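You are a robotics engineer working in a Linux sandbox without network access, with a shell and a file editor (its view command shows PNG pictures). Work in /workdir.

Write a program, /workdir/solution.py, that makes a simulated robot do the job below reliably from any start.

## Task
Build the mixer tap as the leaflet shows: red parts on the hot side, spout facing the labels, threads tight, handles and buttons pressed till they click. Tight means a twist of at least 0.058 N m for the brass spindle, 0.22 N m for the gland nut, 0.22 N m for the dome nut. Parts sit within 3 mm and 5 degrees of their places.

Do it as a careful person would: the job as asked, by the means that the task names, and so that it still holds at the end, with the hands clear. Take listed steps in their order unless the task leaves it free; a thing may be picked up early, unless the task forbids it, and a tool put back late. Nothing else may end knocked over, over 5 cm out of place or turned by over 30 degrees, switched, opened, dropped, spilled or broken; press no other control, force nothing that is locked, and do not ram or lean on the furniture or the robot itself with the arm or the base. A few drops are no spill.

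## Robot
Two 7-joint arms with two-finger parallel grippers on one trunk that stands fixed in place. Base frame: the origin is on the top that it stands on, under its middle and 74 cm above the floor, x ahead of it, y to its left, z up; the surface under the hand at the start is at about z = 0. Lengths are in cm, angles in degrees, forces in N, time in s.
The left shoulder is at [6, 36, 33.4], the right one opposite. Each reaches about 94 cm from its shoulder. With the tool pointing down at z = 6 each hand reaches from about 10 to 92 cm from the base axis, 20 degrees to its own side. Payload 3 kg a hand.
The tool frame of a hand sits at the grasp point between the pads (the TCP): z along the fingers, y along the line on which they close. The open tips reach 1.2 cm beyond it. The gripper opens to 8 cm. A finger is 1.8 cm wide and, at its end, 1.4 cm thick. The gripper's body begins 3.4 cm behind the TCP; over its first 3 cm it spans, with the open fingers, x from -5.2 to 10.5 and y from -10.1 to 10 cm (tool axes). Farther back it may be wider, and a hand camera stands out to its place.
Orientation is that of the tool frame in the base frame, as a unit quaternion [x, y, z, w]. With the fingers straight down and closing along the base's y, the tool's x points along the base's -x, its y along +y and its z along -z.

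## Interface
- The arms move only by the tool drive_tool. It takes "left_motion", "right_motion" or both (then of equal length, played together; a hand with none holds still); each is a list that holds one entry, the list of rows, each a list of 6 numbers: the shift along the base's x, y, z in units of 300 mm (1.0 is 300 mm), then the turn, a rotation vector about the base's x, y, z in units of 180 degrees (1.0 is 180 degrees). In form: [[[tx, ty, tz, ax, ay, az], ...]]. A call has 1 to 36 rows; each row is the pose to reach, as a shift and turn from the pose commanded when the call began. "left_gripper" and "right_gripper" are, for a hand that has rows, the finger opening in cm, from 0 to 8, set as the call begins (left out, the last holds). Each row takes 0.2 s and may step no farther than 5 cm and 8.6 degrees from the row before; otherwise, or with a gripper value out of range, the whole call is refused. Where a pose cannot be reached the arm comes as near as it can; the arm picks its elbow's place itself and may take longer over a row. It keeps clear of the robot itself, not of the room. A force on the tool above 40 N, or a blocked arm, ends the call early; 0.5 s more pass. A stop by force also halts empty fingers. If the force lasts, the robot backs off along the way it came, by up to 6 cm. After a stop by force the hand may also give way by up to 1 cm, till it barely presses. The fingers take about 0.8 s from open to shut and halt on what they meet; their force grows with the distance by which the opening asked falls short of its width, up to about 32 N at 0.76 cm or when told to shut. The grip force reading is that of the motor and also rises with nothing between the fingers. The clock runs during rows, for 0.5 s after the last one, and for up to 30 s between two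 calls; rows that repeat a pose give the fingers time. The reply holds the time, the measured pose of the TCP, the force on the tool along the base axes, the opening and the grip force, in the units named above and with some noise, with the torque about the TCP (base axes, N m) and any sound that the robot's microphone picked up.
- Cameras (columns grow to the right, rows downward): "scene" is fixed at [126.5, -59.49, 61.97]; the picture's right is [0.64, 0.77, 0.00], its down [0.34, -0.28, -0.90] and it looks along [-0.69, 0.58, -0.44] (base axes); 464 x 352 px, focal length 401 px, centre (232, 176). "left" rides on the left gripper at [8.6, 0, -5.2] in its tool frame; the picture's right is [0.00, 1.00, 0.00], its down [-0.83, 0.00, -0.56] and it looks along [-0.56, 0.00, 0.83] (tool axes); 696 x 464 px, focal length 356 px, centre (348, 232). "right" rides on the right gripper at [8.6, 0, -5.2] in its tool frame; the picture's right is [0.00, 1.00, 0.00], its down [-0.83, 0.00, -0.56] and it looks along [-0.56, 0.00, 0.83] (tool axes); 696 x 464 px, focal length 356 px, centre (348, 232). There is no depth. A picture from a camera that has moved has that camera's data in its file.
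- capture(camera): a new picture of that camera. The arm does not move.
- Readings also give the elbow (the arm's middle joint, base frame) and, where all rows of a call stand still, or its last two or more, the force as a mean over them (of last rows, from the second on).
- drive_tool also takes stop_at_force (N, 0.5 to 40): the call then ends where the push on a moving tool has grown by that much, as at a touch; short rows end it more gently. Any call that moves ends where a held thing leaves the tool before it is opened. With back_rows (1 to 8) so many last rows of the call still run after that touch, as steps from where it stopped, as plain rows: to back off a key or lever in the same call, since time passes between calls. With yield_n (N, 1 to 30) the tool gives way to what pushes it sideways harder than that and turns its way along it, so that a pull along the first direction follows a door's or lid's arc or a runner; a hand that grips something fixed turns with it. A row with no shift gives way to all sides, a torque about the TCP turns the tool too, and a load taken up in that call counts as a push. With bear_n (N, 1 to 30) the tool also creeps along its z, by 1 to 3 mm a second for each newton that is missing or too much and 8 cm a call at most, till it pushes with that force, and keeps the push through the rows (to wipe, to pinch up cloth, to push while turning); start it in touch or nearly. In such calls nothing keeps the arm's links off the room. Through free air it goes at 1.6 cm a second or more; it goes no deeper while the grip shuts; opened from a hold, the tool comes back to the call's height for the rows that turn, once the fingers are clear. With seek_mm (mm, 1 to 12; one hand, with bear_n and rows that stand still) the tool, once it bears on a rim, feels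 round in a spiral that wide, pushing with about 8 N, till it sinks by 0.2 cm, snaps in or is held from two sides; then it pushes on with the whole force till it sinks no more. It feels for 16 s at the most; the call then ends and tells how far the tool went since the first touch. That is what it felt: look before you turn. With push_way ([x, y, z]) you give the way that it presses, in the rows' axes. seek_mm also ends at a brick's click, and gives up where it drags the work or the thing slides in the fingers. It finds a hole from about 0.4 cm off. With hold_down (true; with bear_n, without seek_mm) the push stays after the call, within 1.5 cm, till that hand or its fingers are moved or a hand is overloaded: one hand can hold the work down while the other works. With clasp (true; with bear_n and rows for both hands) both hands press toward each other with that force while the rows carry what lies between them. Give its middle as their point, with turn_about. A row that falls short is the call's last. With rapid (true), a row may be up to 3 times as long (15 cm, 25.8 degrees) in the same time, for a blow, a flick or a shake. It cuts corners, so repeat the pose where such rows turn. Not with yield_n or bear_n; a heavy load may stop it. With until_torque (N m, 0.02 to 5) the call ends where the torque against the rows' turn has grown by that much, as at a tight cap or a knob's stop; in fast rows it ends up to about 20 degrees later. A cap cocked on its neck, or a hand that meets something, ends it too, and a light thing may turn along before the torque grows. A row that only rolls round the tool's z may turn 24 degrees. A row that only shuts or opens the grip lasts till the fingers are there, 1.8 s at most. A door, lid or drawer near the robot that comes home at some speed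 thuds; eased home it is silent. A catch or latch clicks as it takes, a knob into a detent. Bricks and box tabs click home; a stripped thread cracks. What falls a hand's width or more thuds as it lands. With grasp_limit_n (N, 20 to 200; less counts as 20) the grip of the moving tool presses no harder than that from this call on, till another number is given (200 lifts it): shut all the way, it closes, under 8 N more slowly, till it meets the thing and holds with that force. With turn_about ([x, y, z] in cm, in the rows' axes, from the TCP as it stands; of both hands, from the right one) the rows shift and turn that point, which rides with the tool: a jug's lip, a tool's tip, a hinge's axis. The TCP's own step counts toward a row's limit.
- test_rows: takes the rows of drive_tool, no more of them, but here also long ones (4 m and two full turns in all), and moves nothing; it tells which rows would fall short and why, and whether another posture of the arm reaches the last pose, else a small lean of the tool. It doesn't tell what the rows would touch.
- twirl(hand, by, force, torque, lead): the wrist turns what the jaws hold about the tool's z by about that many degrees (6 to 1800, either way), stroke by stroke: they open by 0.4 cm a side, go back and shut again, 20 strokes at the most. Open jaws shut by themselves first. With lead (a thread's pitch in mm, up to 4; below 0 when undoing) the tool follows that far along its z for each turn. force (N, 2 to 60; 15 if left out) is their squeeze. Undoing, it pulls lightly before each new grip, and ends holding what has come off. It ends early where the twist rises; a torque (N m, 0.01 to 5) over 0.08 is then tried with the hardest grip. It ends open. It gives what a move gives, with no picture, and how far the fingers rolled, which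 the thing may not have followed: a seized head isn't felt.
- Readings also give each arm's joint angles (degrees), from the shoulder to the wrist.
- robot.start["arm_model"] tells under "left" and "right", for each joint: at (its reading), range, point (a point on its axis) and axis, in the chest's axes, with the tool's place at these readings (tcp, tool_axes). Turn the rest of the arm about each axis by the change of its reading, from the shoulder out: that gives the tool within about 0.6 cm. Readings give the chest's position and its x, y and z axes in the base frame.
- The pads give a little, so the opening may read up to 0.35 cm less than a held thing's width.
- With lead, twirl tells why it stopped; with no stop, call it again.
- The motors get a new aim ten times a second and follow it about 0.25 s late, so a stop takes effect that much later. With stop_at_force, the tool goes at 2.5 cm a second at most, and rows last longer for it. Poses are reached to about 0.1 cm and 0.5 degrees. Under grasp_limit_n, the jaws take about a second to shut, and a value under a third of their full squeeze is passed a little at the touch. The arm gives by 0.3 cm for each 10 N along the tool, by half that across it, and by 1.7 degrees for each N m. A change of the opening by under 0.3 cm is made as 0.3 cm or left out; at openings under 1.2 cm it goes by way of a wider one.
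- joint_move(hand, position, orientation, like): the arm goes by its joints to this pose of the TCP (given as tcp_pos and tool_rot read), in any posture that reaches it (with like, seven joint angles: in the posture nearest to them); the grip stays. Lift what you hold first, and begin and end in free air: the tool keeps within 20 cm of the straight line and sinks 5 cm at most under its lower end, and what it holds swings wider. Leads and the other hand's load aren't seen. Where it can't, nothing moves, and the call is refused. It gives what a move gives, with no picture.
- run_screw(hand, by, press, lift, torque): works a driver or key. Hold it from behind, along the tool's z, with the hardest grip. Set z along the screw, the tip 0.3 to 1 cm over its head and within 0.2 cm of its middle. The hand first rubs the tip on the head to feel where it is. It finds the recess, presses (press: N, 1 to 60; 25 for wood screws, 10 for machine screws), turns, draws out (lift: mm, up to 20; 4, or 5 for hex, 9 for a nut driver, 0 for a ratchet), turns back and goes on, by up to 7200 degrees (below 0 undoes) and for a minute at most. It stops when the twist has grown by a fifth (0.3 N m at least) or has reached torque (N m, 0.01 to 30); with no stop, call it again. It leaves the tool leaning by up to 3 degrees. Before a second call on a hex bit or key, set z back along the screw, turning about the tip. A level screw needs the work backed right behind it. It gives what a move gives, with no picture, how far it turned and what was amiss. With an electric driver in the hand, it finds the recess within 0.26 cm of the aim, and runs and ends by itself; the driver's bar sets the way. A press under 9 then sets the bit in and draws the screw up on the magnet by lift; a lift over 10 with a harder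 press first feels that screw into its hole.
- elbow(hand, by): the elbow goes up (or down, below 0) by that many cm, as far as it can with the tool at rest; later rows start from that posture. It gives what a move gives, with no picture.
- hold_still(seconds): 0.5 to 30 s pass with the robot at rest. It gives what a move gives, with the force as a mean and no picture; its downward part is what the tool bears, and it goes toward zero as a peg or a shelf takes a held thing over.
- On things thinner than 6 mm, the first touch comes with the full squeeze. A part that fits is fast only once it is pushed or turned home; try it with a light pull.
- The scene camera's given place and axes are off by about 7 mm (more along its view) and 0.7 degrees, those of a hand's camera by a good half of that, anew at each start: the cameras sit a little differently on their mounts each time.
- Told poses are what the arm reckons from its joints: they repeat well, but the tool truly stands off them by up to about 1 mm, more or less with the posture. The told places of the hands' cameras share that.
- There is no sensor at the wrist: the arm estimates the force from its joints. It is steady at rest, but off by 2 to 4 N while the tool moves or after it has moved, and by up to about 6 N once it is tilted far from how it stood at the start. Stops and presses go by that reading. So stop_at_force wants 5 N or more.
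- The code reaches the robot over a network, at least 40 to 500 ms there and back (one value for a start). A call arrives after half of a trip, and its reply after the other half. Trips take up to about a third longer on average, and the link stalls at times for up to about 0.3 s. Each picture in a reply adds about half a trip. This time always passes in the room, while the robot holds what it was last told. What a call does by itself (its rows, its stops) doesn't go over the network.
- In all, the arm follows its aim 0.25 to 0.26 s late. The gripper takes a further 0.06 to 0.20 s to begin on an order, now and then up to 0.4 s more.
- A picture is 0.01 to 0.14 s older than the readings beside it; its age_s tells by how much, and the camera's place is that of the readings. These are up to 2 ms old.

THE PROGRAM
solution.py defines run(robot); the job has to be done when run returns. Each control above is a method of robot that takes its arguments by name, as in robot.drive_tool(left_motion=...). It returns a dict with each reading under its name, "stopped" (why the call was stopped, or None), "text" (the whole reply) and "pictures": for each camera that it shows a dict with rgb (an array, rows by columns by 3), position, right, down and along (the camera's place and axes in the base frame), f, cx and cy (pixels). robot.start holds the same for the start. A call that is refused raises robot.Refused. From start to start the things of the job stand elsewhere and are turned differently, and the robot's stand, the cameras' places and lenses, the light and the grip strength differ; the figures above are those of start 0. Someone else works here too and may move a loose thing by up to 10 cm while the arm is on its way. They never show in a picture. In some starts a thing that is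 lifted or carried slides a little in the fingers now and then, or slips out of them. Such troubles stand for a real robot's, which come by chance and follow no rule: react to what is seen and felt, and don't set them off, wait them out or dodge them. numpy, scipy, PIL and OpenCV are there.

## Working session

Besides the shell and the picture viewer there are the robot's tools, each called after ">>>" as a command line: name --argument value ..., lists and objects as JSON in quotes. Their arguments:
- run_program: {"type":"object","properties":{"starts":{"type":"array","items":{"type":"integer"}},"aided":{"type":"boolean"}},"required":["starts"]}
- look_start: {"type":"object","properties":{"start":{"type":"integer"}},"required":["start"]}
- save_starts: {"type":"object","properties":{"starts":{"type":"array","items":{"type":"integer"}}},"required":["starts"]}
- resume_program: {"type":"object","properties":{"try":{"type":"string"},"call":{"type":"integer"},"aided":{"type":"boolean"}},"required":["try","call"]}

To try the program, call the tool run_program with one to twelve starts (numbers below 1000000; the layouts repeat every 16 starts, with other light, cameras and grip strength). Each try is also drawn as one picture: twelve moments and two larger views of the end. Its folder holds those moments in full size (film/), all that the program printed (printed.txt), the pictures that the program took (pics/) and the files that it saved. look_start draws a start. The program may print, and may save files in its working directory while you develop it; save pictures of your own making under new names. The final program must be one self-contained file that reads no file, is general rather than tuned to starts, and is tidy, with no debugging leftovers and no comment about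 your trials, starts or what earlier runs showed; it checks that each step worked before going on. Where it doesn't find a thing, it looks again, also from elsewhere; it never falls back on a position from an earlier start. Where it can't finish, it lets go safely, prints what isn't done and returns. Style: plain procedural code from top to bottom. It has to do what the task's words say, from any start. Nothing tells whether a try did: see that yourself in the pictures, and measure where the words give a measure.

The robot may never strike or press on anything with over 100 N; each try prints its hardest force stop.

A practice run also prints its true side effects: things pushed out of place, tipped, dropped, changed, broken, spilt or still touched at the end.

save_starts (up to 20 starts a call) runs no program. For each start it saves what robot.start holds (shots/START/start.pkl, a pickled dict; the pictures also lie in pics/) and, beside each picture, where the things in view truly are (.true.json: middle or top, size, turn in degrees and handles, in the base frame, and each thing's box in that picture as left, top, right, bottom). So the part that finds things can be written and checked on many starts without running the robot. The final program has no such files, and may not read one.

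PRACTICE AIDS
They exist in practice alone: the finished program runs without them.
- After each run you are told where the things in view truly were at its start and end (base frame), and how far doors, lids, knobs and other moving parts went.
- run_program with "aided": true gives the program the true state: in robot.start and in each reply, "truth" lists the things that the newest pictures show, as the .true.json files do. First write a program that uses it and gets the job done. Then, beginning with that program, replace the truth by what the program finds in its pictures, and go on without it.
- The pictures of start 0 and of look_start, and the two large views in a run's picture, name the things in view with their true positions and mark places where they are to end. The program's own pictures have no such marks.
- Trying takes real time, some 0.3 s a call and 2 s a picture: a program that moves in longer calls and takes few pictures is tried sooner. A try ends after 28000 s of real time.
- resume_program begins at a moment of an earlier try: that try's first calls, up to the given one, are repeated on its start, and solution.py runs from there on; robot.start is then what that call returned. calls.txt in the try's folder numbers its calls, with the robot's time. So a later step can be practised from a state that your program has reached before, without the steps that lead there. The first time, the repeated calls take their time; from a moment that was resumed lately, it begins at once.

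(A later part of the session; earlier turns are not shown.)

```bash
cd /workdir; cat src/c_vision.py src/d_scene.py
```

```text
# ---------------------------------------------------------------- shapes

def solid(outline, origin=(0, 0, 0), frame=np.eye(3), rims=True):
    """A solid of revolution, with the points on its rims and faces that pictures are compared at."""
    corners = np.array(outline, float)
    sides = np.roll(corners, -1, 0) - corners
    normals = unit(sides[:, ::-1] * [-1, 1])
    rim, face = [np.zeros((0, 13))], []
    for (r, h), side, normal, before in zip(corners, sides, normals, np.roll(normals, 1, 0)):
        if rims and r > 0 and before[0] * normal[1] - before[1] * normal[0] < 0:
            a = np.linspace(0, 360, int(60 * r), endpoint=False)
            rim.append(np.c_[ring(r, h, a), ring(1, 0, a + 90), ring(*normal, a), ring(*before, a),
                             np.full(len(a), normal @ before < 0.85)])
        a = np.arange(0, 360, 30)
        middle = (r, h) + side / 2
        face.append(np.c_[ring(*middle, a), ring(*normal, a) * middle[0] * np.linalg.norm(side)])
    section = cv2.fillPoly(np.zeros((600, 150), np.uint8), [np.int32(np.round(corners * 50))], 1)
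    section = cv2.erode(section, np.ones((3, 3)))
    section[[0, -1]] = 0
    return dict(corners=corners, sides=sides, rim=np.vstack(rim), face=np.vstack(face), section=section,
                origin=np.array(origin, float), frame=frame)


def ring(r, h, degrees):
    a = np.radians(degrees)
    return np.c_[r * np.cos(a), r * np.sin(a), h + 0 * a]


def unhidden(piece, points, eye):
    rays = points[:, None] + unit(eye - points)[:, None] * np.arange(0.08, 4.5, 0.08)[:, None]
    r = np.minimum(np.hypot(rays[..., 0], rays[..., 1]) * 50 + 0.5, 149).astype(int)
    return ~piece["section"][np.clip(rays[..., 2] * 50 + 0.5, 0, 599).astype(int), r].any(1)


def contour(shape, eye):
    """Points and tangents of the edges that show from the eye, in the shape's own frame."""
    found = []
    for piece in shape:
        e = (eye - piece["origin"]) @ piece["frame"]
        rim = piece["rim"]
        rays = e - rim[:, :3]
        grazing = (rays * rim[:, 6:9]).sum(1) * (rays * rim[:, 9:12]).sum(1) < 0
        rows = [rim[grazing | (rim[:, 12] > 0), :6]]
        for (r, h), (dr, dh) in zip(piece["corners"], piece["sides"]):
            cosine = (r + dr / dh * (e[2] - h)) / np.hypot(e[0], e[1]) if dh < -0.25 else 1
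            if abs(cosine) < 1:
                s = np.arange(0.05, -dh, 0.1) / -dh
                for sign in (1, -1):
                    a = heading(e) + sign * np.degrees(np.arccos(cosine)) + 0 * s
                    rows.append(np.c_[ring(r + dr * s, h + dh * s, a), unit(ring(dr, dh, a))])
        rows = np.vstack(rows)
        rows = rows[unhidden(piece, rows[:, :3], e)]
        found.append(np.c_[rows[:, :3] @ piece["frame"].T + piece["origin"], rows[:, 3:] @ piece["frame"].T])
    found = np.vstack(found)
    return found[:, :3], found[:, 3:]


def surface(shape, eye):
    """Points on the shape's faces that show from the eye, with their apparent areas."""
    found = []
    for piece in shape:
        e, face = (eye - piece["origin"]) @ piece["frame"], piece["face"]
        area = (unit(e - face[:, :3]) * face[:, 3:]).sum(1)
        keep = (area > 0) & unhidden(piece, face[:, :3], e)
        found.append(np.c_[face[keep, :3] @ piece["frame"].T + piece["origin"], area[keep]])
    found = np.vstack(found)
    return found[:, :3], found[:, 3]


def add_shapes():
    for kind in KINDS.values():
        kind["shape"] = [solid(kind["outline"])]
        kind["radius"], kind["height"] = np.max(kind["outline"], 0)
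    tube = [(0, 8.8)] + [(0.77, h) for h in np.linspace(8.8, 0, 5)] + [(0, 0)]
    outlet = [(0.8, 1.35), (1.05, 1.35), (1.05, 0), (0.8, 0)]
    KINDS["spout"]["shape"] += [solid(tube, (2.4, 0, 1.72), turn([0, 1, 0], 80), False), solid(outlet, (13.5, 0, 0.7))]


def body_shape():
    bore = [(1.05, 1.3), (1.36, 1.3), (1.36, 0), (1.05, 0)]
    post = [(0, 5.1), (0.69, 5.1), (0.69, 3.85), (1.08, 3.85), (1.08, 0), (0, 0)]
    return [solid(bore, SITES[site] + UP * 6.5) for site in ("hot", "cold")] + [solid(post, UP * 5.6)]


# ---------------------------------------------------------------- pictures

def camera_pose(picture):
    """The tool's pose as the picture tells it."""
    axes = Rotation.from_matrix(np.c_[picture["right"], picture["down"], picture["along"]]).as_matrix()
    R = axes @ MOUNT_AXES.T
    return np.array(picture["position"], float) - R @ MOUNT, R


def edge_map(rgb, blur):
    """The direction of the edge at each pixel, as a double angle, with a length of up to 1."""
    soft = cv2.GaussianBlur(rgb, (0, 0), blur)
    light = cv2.GaussianBlur(rgb.mean(2), (0, 0), 4 * blur)[..., None] + 25
    gx, gy = (cv2.Sobel(soft, cv2.CV_32F, *d, scale=blur / 8) / light for d in ((1, 0), (0, 1)))
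    xx, xy, yy = (gx * gx).sum(2), (gx * gy).sum(2), (gy * gy).sum(2)
    return np.dstack([xx - yy, 2 * xy]) / (xx + yy + 0.06 ** 2)[..., None]


def colour_map(rgb):
    """The index in COLOURS of each pixel."""
    hue, saturation, value = cv2.split(cv2.cvtColor(cv2.GaussianBlur(rgb, (0, 0), 0.8), cv2.COLOR_RGB2HSV))
    around = cv2.blur(value, (71, 71))
    green = (hue > 80) & (hue < 190) & (saturation > 0.1)
    glaring = (abs(hue - 57) < 11) & (saturation > 0.2) & (value > 1.1 * around)
    tests = [(abs(wrap(hue + 4)) < 13) & (saturation > 0.35) & (value > 30),
             (abs(hue - 217) < 22) & (saturation > 0.35) & (value > 30),
             (abs(hue - 45) < 13) & (saturation > 0.55) & (value > 0.4 * around) | glaring,
             (value < 0.45 * around) & ~(green & (saturation > 0.3) & (value > 20)),
             (saturation < 0.3) & ~green]
    return np.select(tests, [1, 2, 3, 4, 5]).astype(np.uint8)


def view_of(hand, picture, distance):
    """Prepares a picture of things that lie about that far from the camera."""
    p, R = camera_pose(picture)
    rgb = np.float32(picture["rgb"])
    view = dict(hand=hand, p=p - bias[hand], R=R, f=picture["f"], rgb=rgb, colours=colour_map(rgb),
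                centre=np.array([picture["cx"], picture["cy"]]) - 0.5, free=np.zeros(rgb.shape[:2], np.uint8),
                edges=edge_map(rgb, 1.0), broad=edge_map(rgb, 0.12 * picture["f"] / distance))
    view["free"][3:-3, 3:-3] = 1
    for side in (1, -1):
        finger = np.array([(x, side * (gap(hand) / 2 + y), z) for x in (-1.0, 1.0)
                           for y, z in ((-0.05, 1.3), (1.5, 1.3), (-0.05, -1), (0.4, -3.4), (3, -3.4))])
        cv2.fillConvexPoly(view["free"], cv2.convexHull(np.int32(project(view, finger @ R.T + view["p"]))), 0)
    return view


def look(robot, hand, distance):
    return view_of(hand, robot.capture(camera=hand)["pictures"][hand], distance)


def eye_of(view):
    return view["p"] + view["R"] @ (MOUNT + mounts[view["hand"]][3:])


def project(view, points):
    roll = Rotation.from_rotvec(mounts[view["hand"]][:3], degrees=True).as_matrix()
    q = (points - eye_of(view)) @ (view["R"] @ MOUNT_AXES @ roll)
    return q[..., :2] / np.maximum(q[..., 2:], 0.5) * view["f"] + view["centre"]


def sample(image, pixels):
    mode = cv2.INTER_NEAREST if image.dtype == np.uint8 else cv2.INTER_LINEAR
    return cv2.remap(image, np.float32(pixels), None, mode)


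def seen_contour(view, shape, p, R, thin=1):
    """The contour's points in the shape's frame, their pixels and the normals there."""
    points, tangents = (a[::thin] for a in contour(shape, (eye_of(view) - p) @ R))
    pixels = project(view, points @ R.T + p)
    along = unit(project(view, (points + 0.01 * tangents) @ R.T + p) - pixels)
    return points, pixels, along[:, ::-1] * [1, -1]


def showing(views, p, count=4):
    """The views that show this place best."""
    views = [v for v in views if sample(v["free"], project(v, p[None, None]))[0, 0]]
    return sorted(views, key=lambda v: np.linalg.norm(project(v, p) - v["centre"]))[:count]


# ---------------------------------------------------------------- matching shapes to pictures

def match(views, shape, colour, p, R, shifts=None):
    """How well edges and colour agree with the shape at this pose (0 to 1 each), or at each shift from it."""
    edges, thin = ("edges", 1) if shifts is None else ("broad", 3)
    shifts = np.zeros((1, 3)) if shifts is None else shifts
    sums = np.zeros((4, len(shifts)))
    for view in views:
        points, _, normals = seen_contour(view, shape, p, R, thin)
        pixels = project(view, points @ R.T + p + shifts[:, None])
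        free = sample(view["free"], pixels)
        double = np.c_[normals[:, 0] ** 2 - normals[:, 1] ** 2, 2 * normals[:, 0] * normals[:, 1]]
        sums[0] += (np.einsum("snk,nk->sn", sample(view[edges], pixels), double) * free).mean(1)
        sums[1] += free.mean(1)
        if colour:
            points, area = surface(shape, (eye_of(view) - p) @ R)
            pixels = project(view, points @ R.T + p + shifts[:, None])
            weight = sample(view["free"], pixels) * area / area.sum()
            sums[2] += (weight * (sample(view["colours"], pixels) == COLOURS.index(colour))).sum(1)
            sums[3] += weight.sum(1)
    hidden = 0.4 * (len(views) - sums[1])
    return (sums[0] + 0.15 * hidden) / (sums[1] + hidden), sums[2] / np.maximum(sums[3], 0.6)


def grid(reach, pitch, heights):
    steps = np.arange(-reach, reach + 0.01, pitch)
    return np.stack(np.meshgrid(steps, steps, heights), -1).reshape(-1, 3)


def nearest_edges(view, pixels, normals, reach):
    """The edge found within reach pixels along each normal, and how clear it is."""
    steps = np.arange(-reach - 1, reach + 1.01, 0.5)
    line = sample(view["rgb"], pixels[:, None] + normals[:, None] * steps[:, None])
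    slope = np.linalg.norm(line[:, 2:] - line[:, :-2], axis=2) / (line.mean((1, 2))[:, None] + 25)
    slope = cv2.GaussianBlur(slope, (5, 1), 1.0)
    before, here, after, steps = slope[:, :-2], slope[:, 1:-1], slope[:, 2:], steps[2:-2]
    merit = (here >= before) * (here > after) * np.minimum(here, 0.4) * np.exp(-1.5 * (steps / reach) ** 2)
    best = np.arange(len(pixels)), merit.argmax(1)
    bend = np.minimum(before - 2 * here + after, -1e-6)
    offset = steps[best[1]] + 0.25 * np.clip((before - after) / bend, -1, 1)[best]
    clear = np.clip((here[best] - 0.04) / 0.15, 0, 1) * (merit[best] > 0) * sample(view["free"], pixels[None])[0]
    return pixels + normals * offset[:, None], clear


def fit(views, shape, p, R, doubt, pivot, reaches=(6, 4, 3, 2), axes=np.eye(3)):
    """Moves a pose till its contours lie on the edges in the views.

    doubt: how far it may shift along and turn about the axes; six more numbers free the camera's mount too.
    """
    doubt = np.array(doubt, float)
    hand = views[0]["hand"]
    mount = mounts[hand].copy()

    def pose(x):
        x = x * doubt
        if len(x) > 6:
            mounts[hand] = mount + x[6:]
        spin = Rotation.from_rotvec(axes @ x[3:6], degrees=True).as_matrix()
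        return pivot + spin @ (p - pivot) + axes @ x[:3], spin @ R

    def misfit(x, marks):
        q, Q = pose(x)
        gaps = [clear * ((project(view, points @ Q.T + q) - edge) * normals).sum(1)
                for view, points, normals, edge, clear in marks]
        return np.concatenate(gaps + [x])

    x = np.zeros(len(doubt))
    for reach in reaches:
        marks = []
        for view in views:
            points, pixels, normals = seen_contour(view, shape, *pose(x))
            marks.append((view, points, normals, *nearest_edges(view, pixels, normals, reach)))
        x = least_squares(misfit, x, args=(marks,), loss="cauchy", f_scale=reach / 4, max_nfev=8).x
    return pose(x)


# ---------------------------------------------------------------- finding things

def level_plane(level):
    """The cells of a map of the table, 4 to the cm, as points at this level."""
    return np.stack(np.meshgrid(np.arange(400) / 4, np.arange(640) / 4 - 80, [level]), -1)[:, :, 0]


def spots(views, colour, size, level, count, within=1):
    """The places at this level where most edges of this colour show; long straight edges count little."""
    plane = level_plane(level)
    found, seen = np.zeros((2, *plane.shape[:2]), np.float32)
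    for view in views:
        pixels = project(view, plane)
        free = sample(view["free"], pixels)
        edges = sample(view["broad"], pixels) * (free * (sample(view["colours"], pixels) == COLOURS.index(colour)))[..., None]
        blurred = cv2.GaussianBlur(np.dstack([edges, np.linalg.norm(edges, axis=2), free]), (0, 0), 4 * size)
        found += blurred[..., 2] - 0.85 * np.linalg.norm(blurred[..., :2], axis=2)
        seen += blurred[..., 3]
    density = found / np.maximum(seen, 1) * within
    places = []
    while len(places) < count and density.max() > 0.005:
        row, column = np.unravel_index(density.argmax(), density.shape)
        places.append(plane[row, column])
        cv2.circle(density, (int(column), int(row)), int(10 * size), 0, -1)
    return places


def find_body(views):
    """The rough pose of the tap body, from its red and blue labels and its rims."""
    shape, shifts, best = body_shape(), grid(1.8, 0.2, [-0.4, 0, 0.4]), (0.2, None)
    for red in spots(views, "red", 1.5, BOARD, 5):
        for blue in spots(views, "blue", 1.5, BOARD, 4):
            if abs(np.linalg.norm(blue - red) - 20.3) < 2.5:
                for twist in (-4, -2, 0, 2, 4):
                    R = turn(UP, heading(blue - red) - 90 + twist)
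                    p = (red + blue) / 2 - R @ [3.8, 0, BOARD]
                    near = showing(views, p + UP * RIM, 2)
                    scores = np.array([match([view], shape, None, p, R, shifts)[0] for view in near])
                    if near and scores.max(1).mean() > best[0]:
                        best = scores.max(1).mean(), (p + shifts[scores.argmax(1)].mean(0) * [1, 1, 0], R)
    return best[1]


def calibrate(hand, views, p, R):
    """Measures the camera's seat on its mount and the body's pose together; False if they do not agree."""
    shape, shifts = body_shape(), grid(2.0, 0.125, [-0.6, -0.3, 0, 0.3, 0.6])
    marks = np.array([SITES["hot"] + UP * RIM, SITES["cold"] + UP * RIM, UP * POST])
    mounts[hand] = np.zeros(6)
    seen = [project(view, marks @ R.T + p + shifts[match([view], shape, None, p, R, shifts)[0].argmax()])
            for view in views]

    def misfit(x):
        mounts[hand] = x[3:] * 0.4
        placed = marks @ (turn(UP, x[2]) @ R).T + p + [x[0], x[1], 0]
        return np.concatenate([(project(view, placed) - pixels).ravel() for view, pixels in zip(views, seen)] + [x])

    x = least_squares(misfit, least_squares(misfit, np.zeros(9), loss="soft_l1").x, loss="cauchy", f_scale=2).x
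    misfit(x)
    p, R = p + [x[0], x[1], 0], turn(UP, x[2]) @ R
    body[hand] = fit(views, shape, p, R, [0.5, 0.5, 0.02, 0.02, 0.02, 2] + [0.4] * 6, p + UP * RIM, (5, 4, 3, 2, 2))
    return match(views, shape, None, *body[hand])[0][0] > 0.4


def find_leaflet(views):
    """Finds the leaflet's foot: a line 42 cm long with paper behind it and bare table before it."""
    plane = level_plane(TABLE)
    paper, seen = np.zeros((2, *plane.shape[:2]), np.float32)
    for view in views:
        pixels = project(view, plane)
        rgb, free = sample(view["rgb"], pixels), sample(view["free"], pixels)
        paper += free * (0.35 - np.clip((rgb[..., 0] - rgb[..., 2]) / (rgb.max(2) + 10), 0, 0.4))
        seen += free
    paper = cv2.GaussianBlur(paper / np.maximum(seen, 1), (0, 0), 1.5)
    feet = np.stack(np.meshgrid(np.arange(24, 40, 0.5), np.arange(-36, 36.0)), -1).reshape(-1, 1, 2)
    best = -np.inf
    for yaw in np.arange(-20, 20.1, 1.5):
        front, along = turn(UP, yaw)[:2, :2].T
        line = feet + np.arange(-20.5, 21)[:, None] * along
        behind, before = (sample(paper, (line + d * front + [0, 80]) * 4) for d in (-0.7, 0.7))
        scores = (behind - before).mean(1)
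        if scores.max() > best:
            best = scores.max()
            leaflet.update(foot=np.append(feet[scores.argmax(), 0], TABLE), R=turn(UP, yaw))
    return best > 0.08


def middle(part):
    return part["p"] + part["R"][:, 2] * KINDS[part["kind"]]["height"] / 2


def depth_below(kind, R):
    """How far a part in this attitude reaches below its foot."""
    r, h = np.transpose(KINDS[kind]["outline"])
    return np.max(r * np.hypot(R[2, 0], R[2, 1]) - h * R[2, 2])


def attitudes(kind):
    """The ways a part may rest, in lists from the likely to the unlikely."""
    def tipped(tilt, pitch):
        return [turn(UP, yaw) @ turn([0, 1, 0], tilt) for yaw in range(0, 360, pitch)]
    if kind == "spout":
        return [[R @ turn([1, 0, 0], roll) for roll in rolls for R in tipped(3, 5)]
                for rolls in ((0,), (20, -20), (85, -85))]
    if kind == "spindle":
        return [tipped(96, 12), [np.eye(3)] + tipped(84, 12) + tipped(108, 12)]
    if kind in ("washer", "seal"):
        return [[np.eye(3)], tipped(22, 45)]
    if "valve" in kind:
        return [[np.eye(3)], tipped(22, 45), tipped(104, 12)]
    return [[np.eye(3)], tipped(22, 45), tipped(180, 360) + tipped(55, 30) + tipped(90, 20) + tipped(155, 60)]


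def judged(views, kind, p, R):
    """The part at this pose, with a score for how well the views bear it out: about 1 where it is plain to see."""
    spec = KINDS[kind]
    edges, colour = match(views, spec["shape"], spec["colour"], p, R)
    return dict(kind=kind, p=p, R=R, state="loose", score=(edges[0] + min(colour[0] - 0.5, 0) * 0.8) / spec["clear"])


def refined(views, kind, p, R):
    """The best reading near this pose; a part that stands flat stays so."""
    doubt = [0.5, 0.5, 0.2] + [0.001 if abs(R[2, 2]) > 0.9999 else 6] * 3
    pivot = middle(dict(kind=kind, p=p, R=R))
    return judged(views, kind, *fit(views, KINDS[kind]["shape"], p, R, doubt, pivot, (3, 2, 2)))


def try_spot(views, kind, spot, rotations, levels):
    """The best reading of what lies at the spot as a part of this kind."""
    spec, best = KINDS[kind], (-np.inf,)
    views = showing(views, spot, 3)
    if not views:
        return None
    shifts = grid(1.5, 0.25, levels)
    if kind == "spout" and rotations[0][2, 2] > 0.5:
        shifts = grid(2.0, 0.25, levels)
        hubs = match(views, spec["shape"][:1], None, spot * [1, 1, 0], np.eye(3), shifts)[0]
        if hubs.max() < 0.25:
            return None
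        spot, shifts = spot + shifts[hubs.argmax()], grid(0.75, 0.25, levels)
    for R in rotations:
        p = (spot - R[:, 2] * spec["height"] / 2) * [1, 1, 0] + UP * depth_below(kind, R)
        edges, colour = match(views, spec["shape"], spec["colour"], p + shifts.mean(0), R, shifts - shifts.mean(0))
        scores = edges + 0.3 * colour
        if scores.max() > best[0]:
            best = scores.max(), p + shifts[scores.argmax()], R
    return refined(views, kind, *best[1:])


def on_body(hand, offset):
    p, R = body[hand]
    return p + R @ offset


def open_ground():
    """Where on the map a missing part could be: on or near the mat, off the tap, the leaflet and known parts."""
    x, y, _ = np.moveaxis((level_plane(0) - body["right"][0]) @ body["right"][1], -1, 0)
    return (widened(obstacle_map(), 0.5) <= MAT + 0.01) & (abs(x - 4) < 24) & (abs(y) < 50)


def missing(kind):
    return sum(name == kind for name, _ in STEPS) - sum(part["kind"] == kind for part in parts)


def find_parts(views):
    """Adds the missing parts that the views show: first in their likely attitudes, and the plainest kinds last."""
    for tier, enough in ((0, 0.75), (1, 0.75), (2, 0.75), (0, 0.62), (1, 0.62)):
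        for kind, spec in KINDS.items():
            if not missing(kind) or tier >= len(attitudes(kind)):
                continue
            levels = [TABLE, 0.45, MAT] + [PEG] * (kind in ("washer", "packing", "seal"))
            readings = [try_spot(views, kind, spot, attitudes(kind)[tier], levels)
                        for spot in spots(views, spec["colour"], 0.9, 2.2, 24, open_ground())]
            for part in sorted(filter(None, readings), key=lambda part: -part["score"]):
                if missing(kind) and part["score"] > enough and height_at(open_ground(), middle(part)):
                    parts.append(part)
```

```bash
cd /workdir; cat src/e_clear.py src/f_look.py
```

```text
# ---------------------------------------------------------------- keeping clear

def block(xs, ys, zs):
    """Points that fill a box."""
    spans = [np.linspace(a, b, int(abs(b - a) / 1.4) + 2) for a, b in (xs, ys, zs)]
    return np.stack(np.meshgrid(*spans), -1).reshape(-1, 3)


def hand_points(opening):
    """The fingers, palm, camera and wrist in the tool frame, all but the fingertips a little oversize."""
    finger = np.vstack([block((-0.9, 0.9), (0, 1.4), (-0.9, TIP)), block((-1, 1), (0.4, 2.9), (-3.4, -2.6))])
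    finger = finger + [0, opening / 2, 0]
    return np.vstack([finger, finger * [1, -1, 1], block((-2.1, 2.1), (-10.2, 10.2), (-3.2, -3.1)),
                      block((7.4, 10.6), (-1.5, 1.5), (-4.1, -4.0)), block((-5.3, 7.4), (-1.6, 1.6), (-4.8, -4.7)),
                      ring(6, -9, np.arange(0, 360, 20)), ring(9, -18, np.arange(0, 360, 20))])


def bulk(part):
    """Points on the part's outside, in the frame that its pose is given in."""
    corners = np.array(KINDS[part["kind"]]["outline"])
    points = [ring(r, h, np.arange(0, 360, 30)) for r, h in corners]
    if part["kind"] == "spout":
        points += [block((u, u + 1), (-0.8, 0.8), (2.1 + u / 5.7, 2.3 + u / 5.7)) for u in range(2, 12)]
        points += [block((12, 14.6), (-1, 1), (0.7, 4.2))]
    return np.vstack(points) @ part["R"].T + part["p"]


def cells(points):
    """Where points lie on a map of the table, 4 cells to the cm."""
    return np.int32(np.round((points[..., :2] - [0, -80]) * 4))


def stamp(chart, points):
    layer = cv2.fillConvexPoly(np.zeros_like(chart), cv2.convexHull(cells(points)), float(points[:, 2].max()))
    np.maximum(chart, layer, out=chart)


def height_at(chart, points):
    x, y = np.moveaxis(cells(points), -1, 0)
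    return chart[np.clip(y, 0, chart.shape[0] - 1), np.clip(x, 0, chart.shape[1] - 1)]


def fixture_map():
    """How high the mat, the board with its rails and the tap's bar stand."""
    chart = np.zeros((640, 400), np.float32)
    p, R = body["right"][0] * [1, 1, 0], turn(UP, heading(body["right"][1][:, 0]))
    for xs, ys, top in (((-11, 21), (-38, 38), MAT), ((-6, 6), (-5.6, 5.6), BOARD), ((-4.9, 4.9), (-14.8, 14.8), BOARD),
                        ((-2.3, 2.3), (-12.3, 12.3), BAR)):
        stamp(chart, block(xs, ys, (top, top)) @ R.T + p)
    return chart


def obstacle_map(skip=None):
    """How high everything stands, but for the part to skip and those in the hands."""
    chart = fixture_map()
    for site, radius, top in (("hot", 1.4, RIM), ("cold", 1.4, RIM), ("post", 1.1, POST)):
        stamp(chart, ring(radius, top, np.arange(0, 360, 30)) + on_body("right", SITES[site]) * [1, 1, 0])
    for part in parts:
        if part is not skip and part["state"] not in SIDE:
            points = bulk(part)
            reach = (points - part["p"]) @ part["R"][:, 0] * (part["kind"] == "spout")
            for piece in (points[reach < 1.9], points[(reach > 1.9) & (reach < 3.1)],
                          points[(reach > 2.9) & (reach < 7.1)], points[reach > 6.9]):
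                if len(piece):
                    stamp(chart, piece)
    for radius, tops in ((0.4, bumps), (0.8, stands)):
        for top in tops:
            stamp(chart, ring(radius, 0, np.arange(0, 360, 60)) + top)
    ahead, beside, _ = np.moveaxis((level_plane(TABLE) - leaflet["foot"]) @ leaflet["R"], -1, 0)
    slope = np.clip((0.5 - ahead) * 2.1, 0, 28) * (abs(beside) < 22)
    return np.maximum(chart, np.float32(slope))


def widened(chart, margin):
    return cv2.dilate(chart, cv2.getStructuringElement(cv2.MORPH_ELLIPSE, (int(8 * margin) + 1,) * 2))


def intrusion(chart, points, poses):
    """For each pose, how deep the points would reach into what stands on the map."""
    placed = points @ np.array([R.T for _, R in poses]) + np.array([p for p, _ in poses])[:, None]
    return (height_at(chart, placed) - placed[..., 2]).max(1)


def crowding(chart, points, poses):
    """A cost for each pose: 0 with room to spare, over 10 where it would touch something."""
    return sum(weight * np.clip(intrusion(widened(chart, margin), points, poses) * 5, 0, 1)
               for margin, weight in ((0, 20), (0.25, 5), (0.5, 2), (1, 1), (1.75, 0.5)))


def strain(hand, p, R):
    """A cost that grows as the pose nears the limits of the arm."""
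    reach = np.linalg.norm((p - 21 * R[:, 2])[:2] - SHOULDER * [1, SIDE[hand]])
    twist = abs(wrist_angle(hand, p, R) - WRIST_MIDDLE)
    return 2 * max(0, reach - 76) + max(0, 27 - reach) + max(0, twist - 145) / 2


def held(hand):
    return next((part for part in parts if part["state"] == hand), None)


def travel(robot, hand, p, R, grip=None):
    """Goes to a pose over whatever is in the way, no higher than it has to."""
    part = held(hand)
    points = np.vstack([hand_points(max(gap(hand), grip or 0))] + ([bulk(part)] if part else []))
    chart = widened(obstacle_map(), 1.75)
    for _ in range(4):
        p0, R0 = aim[hand]
        for height in np.arange(min(p0[2], p[2]), 40):
            start, end = (p0 + UP * max(0, height - p0[2]), R0), (p + UP * max(0, height - p[2]), R)
            if intrusion(chart, points, [start] + path(hand, start, end, 1.5)).max() < -1.2:
                break
        goals = [start] * 2 * int(height > p0[2]) + [end] * 2 * int(height > p[2]) + [(p, R)]
        if play(robot, {hand: route(hand, goals, 3.5 if part else 4.8)}, {hand: grip}):
            return
        if "left the tool" not in str(now["stopped"]):
            break
        check_grip(hand)
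    raise Trouble("the %s hand did not get to its place" % hand)


def park(robot, hand):
    p = np.array([46.0, 47 * SIDE[hand], 30])
    if np.linalg.norm(aim[hand][0] - p) > 2:
        travel(robot, hand, p, down())


def free_place(hand):
    """A roomy place on the mat, on this hand's side."""
    chart = obstacle_map()
    chart[chart < MAT] = BOARD
    room = np.minimum(cv2.distanceTransform(np.uint8(chart < 1.5), cv2.DIST_L2, 5) / 4,
                      cv2.distanceTransform(np.uint8(chart < 5), cv2.DIST_L2, 5) / 4 - 7)
    places = np.array([on_body(hand, (x, y * SIDE[hand], MAT)) for x in range(-4, 13) for y in range(18, 35)])
    return places[height_at(room, places).argmax()]


# ---------------------------------------------------------------- looking about

def look_pose(target, yaw, lean, distance):
    R = down(yaw, lean)
    return target - R @ (MOUNT + distance * MOUNT_AXES[:, 2]), R


def survey(robot, sweep):
    """Pictures of the whole work area from both hands; each further sweep looks from other places."""
    dx, dy = ((0, 0), (-2, 6), (-1, -5))[sweep % 3]
    views = []
    for x, y, lean in ((42, -43, 34), (52, -43, 26), (64, -43, 15), (64, -19, 15), (52, -19, 26), (42, -19, 34)):
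        eyes = dict(right=np.array([x + dx, y + dy, 31]), left=np.array([x + dx, y + dy + 48, 31]))
        play(robot, {hand: route(hand, [look_pose(eyes[hand], 0, lean, 0)]) for hand in SIDE}, dict(left=8, right=8))
        views += [look(robot, hand, 29) for hand in SIDE]
    return views


def measure_body(robot, hand, p, R):
    """Looks at the tap body from all round, closely and from afar, to calibrate this hand's camera on it."""
    yaw, half = heading(R[:, 0]), -90 * SIDE[hand]
    views = []
    for site, spin, lean, distance in (("post", 0, 30, 22), ("hot", 0, 0, 15), ("cold", 0, 0, 15),
                                       ("post", half, 0, 17), ("cold", 2 * half, 0, 15), ("hot", 2 * half, 0, 15),
                                       ("post", 2 * half, 20, 21)):
        travel(robot, hand, *look_pose(p + R @ SITES[site] + UP * (RIM + 0.5), yaw + spin, lean, distance), 8)
        views.append(look(robot, hand, distance))
    return calibrate(hand, views, p, R)


def get_bearings(robot):
    """Finds the tap body, the leaflet and the parts."""
    for hand in SIDE:
        resync(hand)
        bias[hand] = camera_pose(robot.start["pictures"][hand])[0] - tcp(hand)
    for sweep in range(3):
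        mounts.update(left=np.zeros(6), right=np.zeros(6))
        views = survey(robot, sweep)
        rough = find_body(views)
        if rough is None or not find_leaflet(views):
            continue
        body.update(left=rough, right=rough)
        for hand in ("right", "left"):
            park(robot, OTHER[hand])
            if not measure_body(robot, hand, *rough):
                break
        else:
            find_leaflet(views)
            return find_parts(views)
    raise Trouble("the tap body and the leaflet were not made out")


def still_there(views, part):
    views = showing(views, middle(part), 3)
    return views and refined(views, part["kind"], part["p"], part["R"])["score"] > 0.65


def search(robot, kind):
    """Looks over the table anew, till a loose part of this kind shows."""
    for sweep in range(1, 4):
        for hand in SIDE:
            park(robot, hand)
        views = survey(robot, sweep)
        parts[:] = [part for part in parts if part["state"] == "fitted" or still_there(views, part)]
        find_parts(views)
        if any(part["kind"] == kind and part["state"] == "loose" for part in parts):
            return
    raise Trouble("no %s is to be seen" % kind)


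def close_views(robot, hand, part, yaw):
    """Two pictures of the part from near by and from different sides, ending about at this yaw."""
    chart = obstacle_map(part)
    spout = part["kind"] == "spout"
    target = middle(part) + part["R"][:, 0] * 5 * spout
    options = [(yaw + spin, lean, distance + 5 * spout) for spin in range(-180, 180, 30)
               for lean in (0, 14, 28) for distance in (16, 20, 25)]
    poses = [look_pose(target, *option) for option in options]
    sights = np.array([-R @ MOUNT_AXES[:, 2] for _, R in poses])
    rays = target + sights[:, None] * np.arange(2, 16, 0.5)[:, None]
    hidden = (height_at(widened(chart, 1), rays) > rays[..., 2]).any(1)
    costs = 8 * hidden + 10 * (intrusion(widened(obstacle_map(), 1.75), hand_points(8), poses) > -1.2)
    costs = costs + [strain(hand, *pose) + abs(wrap(spin - yaw)) / 60 + distance / 6
                     for pose, (spin, _, distance) in zip(poses, options)]
    apart = np.degrees(np.arccos(np.clip(sights @ sights.T, -1, 1)))
    steep = np.array([lean for _, lean, _ in options]) / 28
    pairs = (costs - steep)[:, None] + (costs + steep) + np.maximum(0, 27 - apart) / 3
    views = []
    for k in np.unravel_index(pairs.argmin(), pairs.shape):
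        travel(robot, hand, *poses[k], 8)
        views.append(look(robot, hand, options[k][2]))
    return views


def locate(robot, hand, part, yaw):
    """Measures the part's pose from near by; False if it is not where it was."""
    kind = part["kind"]
    views = close_views(robot, hand, part, yaw)
    spot, level = middle(part), part["p"][2] - depth_below(kind, part["R"])
    levels = level + np.array([-0.5, -0.25, 0, 0.25, 0.5])
    readings = [try_spot(views, kind, spot, rotations, levels) for rotations in attitudes(kind) + [[part["R"]]]]
    readings = [reading for reading in readings if reading and reading["score"] > 0.6]
    if not readings:
        return False
    part.update(max(readings, key=lambda reading: reading["score"] + 0.08 * (reading["R"][2, 2] > 0.9999)))
    return True


def look_in_hand(robot, hand):
    """Checks that the part sits between the fingers as it was taken, and allows for its sliding along them."""
    part = held(hand)
    view = look(robot, hand, 11)
    P, Q = view["p"], view["R"]
    slides = np.arange(-0.4, 1.01, 0.05)
    scores = match([view], KINDS[part["kind"]]["shape"], None, P + Q @ part["p"], Q @ part["R"], slides[:, None] * Q[:, 2])[0]
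    now["dev"] = (scores[8], scores.max(), slides[scores.argmax()])
```

```bash
cd /workdir; cat src/g_handle.py src/h_steps.py
```

```text
# ---------------------------------------------------------------- handling parts

def grasps(hand, part):
    """Ways to take the part, as (cost, p, R, width, what to do next): fit it, pass it on, or shift it elsewhere."""
    kind, spec = part["kind"], KINDS[part["kind"]]
    foot, axis, across = part["p"], part["R"][:, 2], 2 * spec["radius"]
    ground = height_at(fixture_map(), middle(part))
    tilt, ways = angle(axis, UP), []
    if tilt < 42:
        grip = spec["grip"] if foot[2] > ground + 0.6 else max(spec["grip"], TIP + 0.05)
        yaws = [(abs(yaw) / 120, yaw) for yaw in range(-180, 180, 15)]
        if kind == "spout":
            tube = heading(swing(axis, UP) @ part["R"][:, 0])
            yaws = [(0, tube - 90 * SIDE[hand]), (4, tube + 90 * SIDE[hand])]
        for cost, yaw in yaws:
            ways.append((cost, foot + axis * grip, swing(UP, axis) @ down(yaw), spec["width"], "fit"))
            ways.append((cost + 9, foot + axis * (grip + 0.2), swing(UP, axis) @ down(yaw, 20), spec["width"], "shift"))
    elif tilt > 138:
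        p = foot + axis * min(0.3, max(spec["height"] - 1.75, -0.5))
        ways = [(abs(yaw) / 120, p, swing(UP, -axis) @ down(yaw), across, "pass") for yaw in range(-180, 180, 15)]
    else:
        slim = spec["height"] > 3 * spec["radius"]
        holds = [(share, spin) for share in (0.13, 0.05, 0.25, 0.45, 0.7, 0.85) for spin in (0, 180) if slim]
        for share, spin in holds + [(0.5, spin) for spin in (0, 90, 180, 270)]:
            for lean in (-20, 0, 20):
                p, R = foot + axis * spec["height"] * share, down(heading(axis) + spin, lean)
                p[2] = max(p[2], ground + 0.1 + TIP * -R[2, 2] + 0.9 * abs(R[2, 0]))
                ready = slim and not spin and spec["height"] * share < spec["grip"] - 2.4
                cost = abs(share - 0.13) * 3 + abs(lean) / 15 + 9 * (not ready) if slim else lean / 15 + 6 * (not spin)
                width = spec["height"] if spin % 180 else across
                ways.append((cost + 8 * bool(spin % 180), p, R, width, "pass" if ready else "shift"))
    return ways


def best_grasp(hand, part):
    ways, chart = grasps(hand, part), obstacle_map(part)
    costs = np.array([cost + strain(hand, p, R) + np.linalg.norm(p[:2] - SHOULDER * [1, SIDE[hand]]) / 10
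                      for cost, p, R, _, _ in ways])
    for width in {way[3] for way in ways}:
        points, alike = hand_points(width + 1.1), [k for k, way in enumerate(ways) if way[3] == width]
        costs[alike] += np.maximum(*(crowding(chart, points, [(ways[k][1] - ways[k][2][:, 2] * back, ways[k][2])
                                                              for k in alike]) for back in (0, 3)))
    return (costs.min(), *ways[costs.argmin()][1:])


def advance(robot, hand, p, step=0.25, force=6):
    """Moves on to p till something firmly stops the hand; gives the distance left."""
    for _ in range(4):
        start = tcp(hand)
        if move(robot, hand, p, step=step, stop_at_force=force) or np.linalg.norm(tcp(hand) - start) < 0.12:
            break
    return np.linalg.norm(tcp(hand) - p)


def seize(robot, hand, part, foot, R):
    """Shuts the jaws on the part at this pose and notes how it sits in the hand; False if they find nothing."""
    spec, opening = KINDS[part["kind"]], gap(hand)
    width = jaws(robot, hand, spec["width"] if part["kind"] == "seal" else 0, spec["squeeze"])
    if not 0.3 < width < opening - 0.3:
        return False
    p, R = (foot - tcp(hand)) @ tool(hand), tool(hand).T @ R
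    centre = (p + R[:, 2] * spec["height"] / 2) * [1, 0, 1]
    if abs(R[1, 2]) < 0.7:
        R = swing(R[:, 2], R[:, 2] * [1, 0, 1]) @ R
    part.update(state=hand, width=width, p=centre - R[:, 2] * spec["height"] / 2, R=R)
    return True


def let_go(robot, hand):
    """Opens the jaws a little; the part stays where it is."""
    part = held(hand)
    if part:
        part.update(state="loose", p=tcp(hand) + tool(hand) @ part["p"], R=tool(hand) @ part["R"])
    jaws(robot, hand, gap(hand) + 1.2)


def check_grip(hand):
    part = held(hand)
    if part and abs(gap(hand) - part["width"]) > min(0.45, part["width"] / 2):
        raise Trouble("the %s slipped in the fingers" % part["kind"])


def pick(robot, hand, part):
    """Takes the part up; tells what to do with it next."""
    _, p, R, width, then = best_grasp(hand, part)
    foot, axis = part["p"], part["R"][:, 2]
    travel(robot, hand, p - R[:, 2] * 3, R, width + 1.1)
    if advance(robot, hand, p, step=0.4) > 0.7:
        bumps.extend(tcp(hand) + R @ [0, side * (gap(hand) / 2 + 0.7), TIP] for side in (1, -1))
        raise Trouble("the fingers met something beside the %s" % part["kind"])
    if now["stopped"]:
        shift(robot, hand, -R[:, 2] * 0.08)
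    if not seize(robot, hand, part, foot, part["R"]):
        raise Trouble("the jaws missed the %s" % part["kind"])
    if then == "fit" and abs(gap(hand) - width) > 0.35:
        raise Trouble("the %s sits badly in the jaws" % part["kind"])
    if advance(robot, hand, aim[hand][0] + (axis if then == "fit" else UP) * 2.4, step=0.4, force=15) > 0.6:
        let_go(robot, hand)
        raise Trouble("the %s did not come free" % part["kind"])
    if axis[2] > 0.99 and abs(foot[2] - PEG) < 0.4:
        stands.append(foot + UP * 1.2)
    check_grip(hand)
    return then


def set_down(robot, hand):
    """Puts the held part on a free place of the mat: upright if the hand can lean that far, else lying."""
    part = held(hand)
    tilts = {lean: angle(down(0, lean) @ part["R"][:, 2], UP) for lean in range(-20, 51, 5)}
    lean = min(tilts, key=tilts.get)
    if tilts[lean] > 35:
        lean = min(tilts, key=lambda lean: abs(tilts[lean] - 95) + abs(lean) / 2)
    R = down(0, lean)
    points = np.vstack([bulk(part), hand_points(gap(hand))]) @ R.T
    place = free_place(hand) - (bulk(part) @ R.T).mean(0) * [1, 1, 0] - UP * points[:, 2].min()
    travel(robot, hand, place + UP * 2, R)
    advance(robot, hand, place - UP * 0.3)
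    let_go(robot, hand)
    shift(robot, hand, UP * 4)
    if tilts[lean] <= 35:
        part["R"] = swing(part["R"][:, 2], UP) @ part["R"]
    part["p"][2] = MAT + depth_below(part["kind"], part["R"])


def hand_over(robot, giver):
    """Passes a part that is held by its side or foot to the other hand, which takes it by its top."""
    part, taker, side = held(giver), OTHER[giver], SIDE[giver]
    spec = KINDS[part["kind"]]
    by_foot = part["R"][2, 2] > 0.7
    G = down(-90 * side, -90 if by_foot else -45)
    G = swing(G @ part["R"][:, 2], [0, -side, 0 if by_foot else 1]) @ G
    T = down(90 * side, -90) @ turn(UP, -90 * side) if by_foot else down(90 * side, -45)
    travel(robot, giver, np.array([57.0, 3 * side, 33 if by_foot else 27]), G)
    check_grip(giver)
    look_in_hand(robot, giver)
    foot, R = tcp(giver) + tool(giver) @ part["p"], tool(giver) @ part["R"]
    p, T = foot + R[:, 2] * spec["grip"], swing(T[:, 2], -R[:, 2]) @ T
    travel(robot, taker, p + R[:, 2] * 12, T, spec["width"] + 1.6)
    move(robot, taker, p + R[:, 2] * 3)
    taken = advance(robot, taker, p, step=0.4, force=8) < 0.4 and seize(robot, taker, part, foot, R)
    loser = giver if taken else taker
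    jaws(robot, loser, 2 * spec["radius"] + 1.5)
    shift(robot, loser, -aim[loser][1][:, 2] * 10, step=2.5)
    park(robot, loser)
    if not taken:
        raise Trouble("the other hand missed the %s" % part["kind"])
    check_grip(taker)
    return taker


def fetch(robot, kind, site):
    """Gets a part of this kind into a hand, held by its top; gives that hand."""
    place = on_body("right", SITES[site])
    for _ in range(5):
        loose = [part for part in parts if part["kind"] == kind and part["state"] == "loose"]
        if loose:
            part = min(loose, key=lambda part: np.linalg.norm(part["p"] - place))
            choices = {hand: best_grasp(hand, part) for hand in SIDE}
            hand = min(SIDE, key=lambda hand: choices[hand][0])
            park(robot, OTHER[hand])
        if not loose or not locate(robot, hand, part, heading(-choices[hand][2][:, 0])):
            search(robot, kind)
            continue
        then = pick(robot, hand, part)
        if then != "shift":
            return hand if then == "fit" else hand_over(robot, hand)
        set_down(robot, hand)
    raise Trouble("no %s could be taken up" % kind)


def free_hands(robot):
    """After a mishap: puts down what a hand still holds, and lifts both hands clear."""
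    for hand in SIDE:
        resync(hand)
        part = held(hand)
        if part and gap(hand) > 0.1:
            part["width"] = gap(hand)
            park(robot, OTHER[hand])
            set_down(robot, hand)
        elif part:
            parts[:] = [other for other in parts if other is not part]
        elif aim[hand][0][2] < 18:
            let_go(robot, hand)
            shift(robot, hand, -aim[hand][1][:, 2] * 4, step=1)


# ---------------------------------------------------------------- fitting parts

def foot_height(hand):
    return (tcp(hand) + tool(hand) @ held(hand)["p"] - body[hand][0])[2]


def stack_height(site):
    return height_at(widened(obstacle_map(), 0.5), on_body("right", SITES[site]))


def over_site(hand, site, height):
    """The tool's pose that holds its part upright over the site, with its foot at this height."""
    part = held(hand)
    front = heading(body[hand][1][:, 0])
    R = down(front - 45 * SIDE[hand] * (part["kind"] == "seal"))
    R = swing(R @ part["R"][:, 2], UP) @ R
    place = on_body(hand, SITES[site] + UP * height)
    if part["kind"] == "spout":
        R = turn(UP, front - heading(R @ part["R"][:, 0])) @ R
        R = min((turn(UP, off) @ R for off in (0, 15, -15, 30, -30, 45, -45)), key=lambda R: strain(hand, place, R))
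    return place - R @ part["p"], R


def insert(robot, hand, site):
    """Lowers the held part into or onto its site, feeling for the way in where it catches."""
    part = held(hand)
    spec = KINDS[part["kind"]]
    hover = stack_height(site) + 1.2
    for _ in range(3):
        travel(robot, hand, *over_site(hand, site, hover))
        check_grip(hand)
        look_in_hand(robot, hand)
        move(robot, hand, *over_site(hand, site, hover - 0.4))
        p = over_site(hand, site, spec["seat"] - 0.3)[0]
        if spec["width"] < 3.4:
            p[2] = max(p[2], RIM + TIP + 0.3)
        advance(robot, hand, p)
        if foot_height(hand) > spec["entered"]:
            play(robot, {hand: [aim[hand]] * 3}, bear_n=9, seek_mm=3)
            resync(hand)
        check_grip(hand)
        if foot_height(hand) < spec["entered"]:
            return
    raise Trouble("the %s does not go in" % part["kind"])


def press(robot, hand, way, force):
    """Pushes straight down, slowly, till the push has grown to this force."""
    goal = aim[hand][0] - UP * (way + 0.035 * force)
    poses = route(hand, [(goal, None)], max(0.1, (way + 0.035 * force) / 19.5))
    if play(robot, {hand: poses}, stop_at_force=force):
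        shift(robot, hand, UP * max(0, tcp(hand)[2] - goal[2]))


def feel_top(robot, hand, kind, site):
    """Lays the fingertips on the part at the site; gives how far it stands above its seat."""
    spec = KINDS[kind]
    place, R = on_body(hand, SITES[site] + UP * TIP), down(heading(-aim[hand][1][:, 0]))
    top = spec["seat"] + spec["height"]
    above = place + UP * max(top + 2, stack_height(site) + 1)
    shift(robot, hand, UP * max(0, above[2] - aim[hand][0][2]), step=2.5)
    move(robot, hand, above, R, spec["probe"], grasp_limit_n=200)
    jaws(robot, hand, spec["probe"])
    advance(robot, hand, place + UP * (top - 0.1 if kind == "seal" else top - 0.5), step=0.4)
    return tcp(hand)[2] - place[2] - top


def twirl(robot, hand, **how):
    """Turns the part; True if that ended at the torque asked for."""
    note(robot.twirl(hand=hand, force=30, **how))
    resync(hand)
    return "rose to the torque" in now["text"]


def screw_home(robot, hand, kind, site):
    """Runs the entered part down its thread and tightens it; True if it then is tight on its seat."""
    spec, part = KINDS[kind], held(hand)
    lead, turns, snug, tight = spec["thread"]
    excess = foot_height(hand) - spec["seat"]
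    seated = on_body(hand, SITES[site] + UP * (spec["seat"] + spec["grip"]))
    square = angle(aim[hand][1][:, 2], -UP) < 2.5 and np.linalg.norm((tcp(hand) - seated)[:2]) < 0.12
    part.update(state="loose", p=seated + UP * (excess - spec["grip"]), R=np.eye(3))
    for _ in range(4):
        if not square:
            let_go(robot, hand)
            move(robot, hand, aim[hand][0], grip=spec["width"] + 1.2)
            jaws(robot, hand, spec["width"] + 1.2)
            move(robot, hand, seated + UP * excess, down(heading(-aim[hand][1][:, 0])), step=0.5, stop_at_force=10)
        lowest = aim[hand][0][2] - excess - 0.25
        firm = False
        for _ in range(int(turns) + 3):
            firm = twirl(robot, hand, by=400, torque=snug, lead=lead)
            if firm or aim[hand][0][2] < lowest or "nothing" in now["text"]:
                break
        if "nothing" not in now["text"]:
            firm = twirl(robot, hand, by=60, torque=tight) or firm or twirl(robot, hand, by=60, torque=0.88 * snug)
        before, excess, square = excess, feel_top(robot, hand, kind, site), False
        if firm and abs(excess) < 0.2:
            return True
        part["p"] = seated + UP * (excess - spec["grip"])
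        if excess < -0.4 or excess > max(before, lead * turns / 10) - 0.15:
            return False
        shift(robot, hand, UP * 0.3)
    return False


def click_home(robot, hand, kind, site):
    """Presses the entered part till it clicks; True if it then is on its seat."""
    press(robot, hand, foot_height(hand) - KINDS[kind]["seat"], 30)
    let_go(robot, hand)
    excess = feel_top(robot, hand, kind, site)
    for _ in range(2):
        if not heard and -0.2 < excess < 1:
            press(robot, hand, excess, 33)
            excess = feel_top(robot, hand, kind, site)
    return abs(excess) < (0.25 if heard else 0.1)


def slide_home(robot, hand, site):
    """Pushes the seal from the post's shoulder down to its foot; True if it went there."""
    let_go(robot, hand)
    spec = KINDS["seal"]
    if not 0.3 < feel_top(robot, hand, "seal", site) < spec["entered"] - spec["seat"]:
        return False
    seated = on_body(hand, SITES[site] + UP * (spec["seat"] + spec["height"] + TIP))
    advance(robot, hand, seated + UP * 0.3, step=0.25, force=28)
    press(robot, hand, 0.3, 20)
    return abs(tcp(hand)[2] - seated[2]) < 0.2


def fit_part(robot, kind, site):
    hand = fetch(robot, kind, site)
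    part, spec = held(hand), KINDS[kind]
    heard.clear()
    insert(robot, hand, site)
    if "thread" in spec:
        done = screw_home(robot, hand, kind, site)
    elif kind == "handle" or "button" in kind:
        done = click_home(robot, hand, kind, site)
    elif kind == "seal":
        done = slide_home(robot, hand, site)
    else:
        if kind == "spout":
            press(robot, hand, foot_height(hand) - spec["seat"], 15)
        let_go(robot, hand)
        done = abs(feel_top(robot, hand, kind, site)) < 0.2
    shift(robot, hand, UP * 2, step=1)
    if not done:
        raise Trouble("the %s is not on its seat" % kind)
    R = turn(UP, heading(part["R"][:, 0]))
    part.update(state="fitted", p=on_body("right", SITES[site] + UP * spec["seat"]), R=R)
    bumps.clear()


def aim_spout(robot):
    """Looks which way the spout points, and swivels it till it faces the labels."""
    part = next(part for part in parts if part["kind"] == "spout")
    hand = min(SIDE, key=lambda hand: abs(aim[hand][0][1] - part["p"][1]))
    shape, front = KINDS["spout"]["shape"], heading(body[hand][1][:, 0])
    p = on_body(hand, UP * KINDS["spout"]["seat"])
    park(robot, OTHER[hand])
    for _ in range(4):
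        views = close_views(robot, hand, part, front - 90 * SIDE[hand])
        R = max((turn(UP, front + off) for off in np.arange(-60, 60, 1.5)),
                key=lambda R: match(views, shape, None, p, R, np.zeros((1, 3)))[0][0])
        tube = heading(fit(views, shape, p, R, [0.03, 0.03, 0.03, 0.3, 1, 2], p)[1][:, 0])
        part["R"], off = turn(UP, tube), wrap(front - tube)
        if abs(off) < 2:
            return
        arc = [(p + turn(UP, yaw) @ [8, 0, 3], down(yaw)) for yaw in tube + np.linspace(0, off, int(abs(off) / 2) + 2)]
        travel(robot, hand, arc[0][0] + UP * 3, arc[0][1], 3)
        advance(robot, hand, arc[0][0], step=0.4)
        jaws(robot, hand, 0, 20)
        play(robot, {hand: arc}, stop_at_force=20)
        let_go(robot, hand)
        shift(robot, hand, UP * 3, step=1)
    raise Trouble("the spout does not face the labels")


def persist(robot, step, *args):
    """Does a step, and after a mishap tidies up and does it again."""
    for attempt in range(8):
        try:
            if attempt:
                free_hands(robot)
            return step(robot, *args)
        except (Trouble, robot.Refused) as trouble:
            last = trouble
            if "to be seen" in str(trouble):
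                break
    raise Trouble(last)


def withdraw(robot):
    free_hands(robot)
    for hand in SIDE:
        park(robot, hand)


def run(robot):
    add_shapes()
    note(robot.start)
    todo = list(STEPS)
    try:
        get_bearings(robot)
        while todo:
            persist(robot, fit_part, *todo[0])
            if todo[0][0] in ("spout", "dome nut"):
                persist(robot, aim_spout)
            todo.pop(0)
    except (Trouble, robot.Refused) as trouble:
        print("Stopped: %s. Not done: %s." % (trouble, ", ".join("%s (%s)" % step for step in todo)))
    try:
        if body:
            persist(robot, withdraw)
    except Trouble as trouble:
        print("The hands are not back in their places: %s." % trouble)
```

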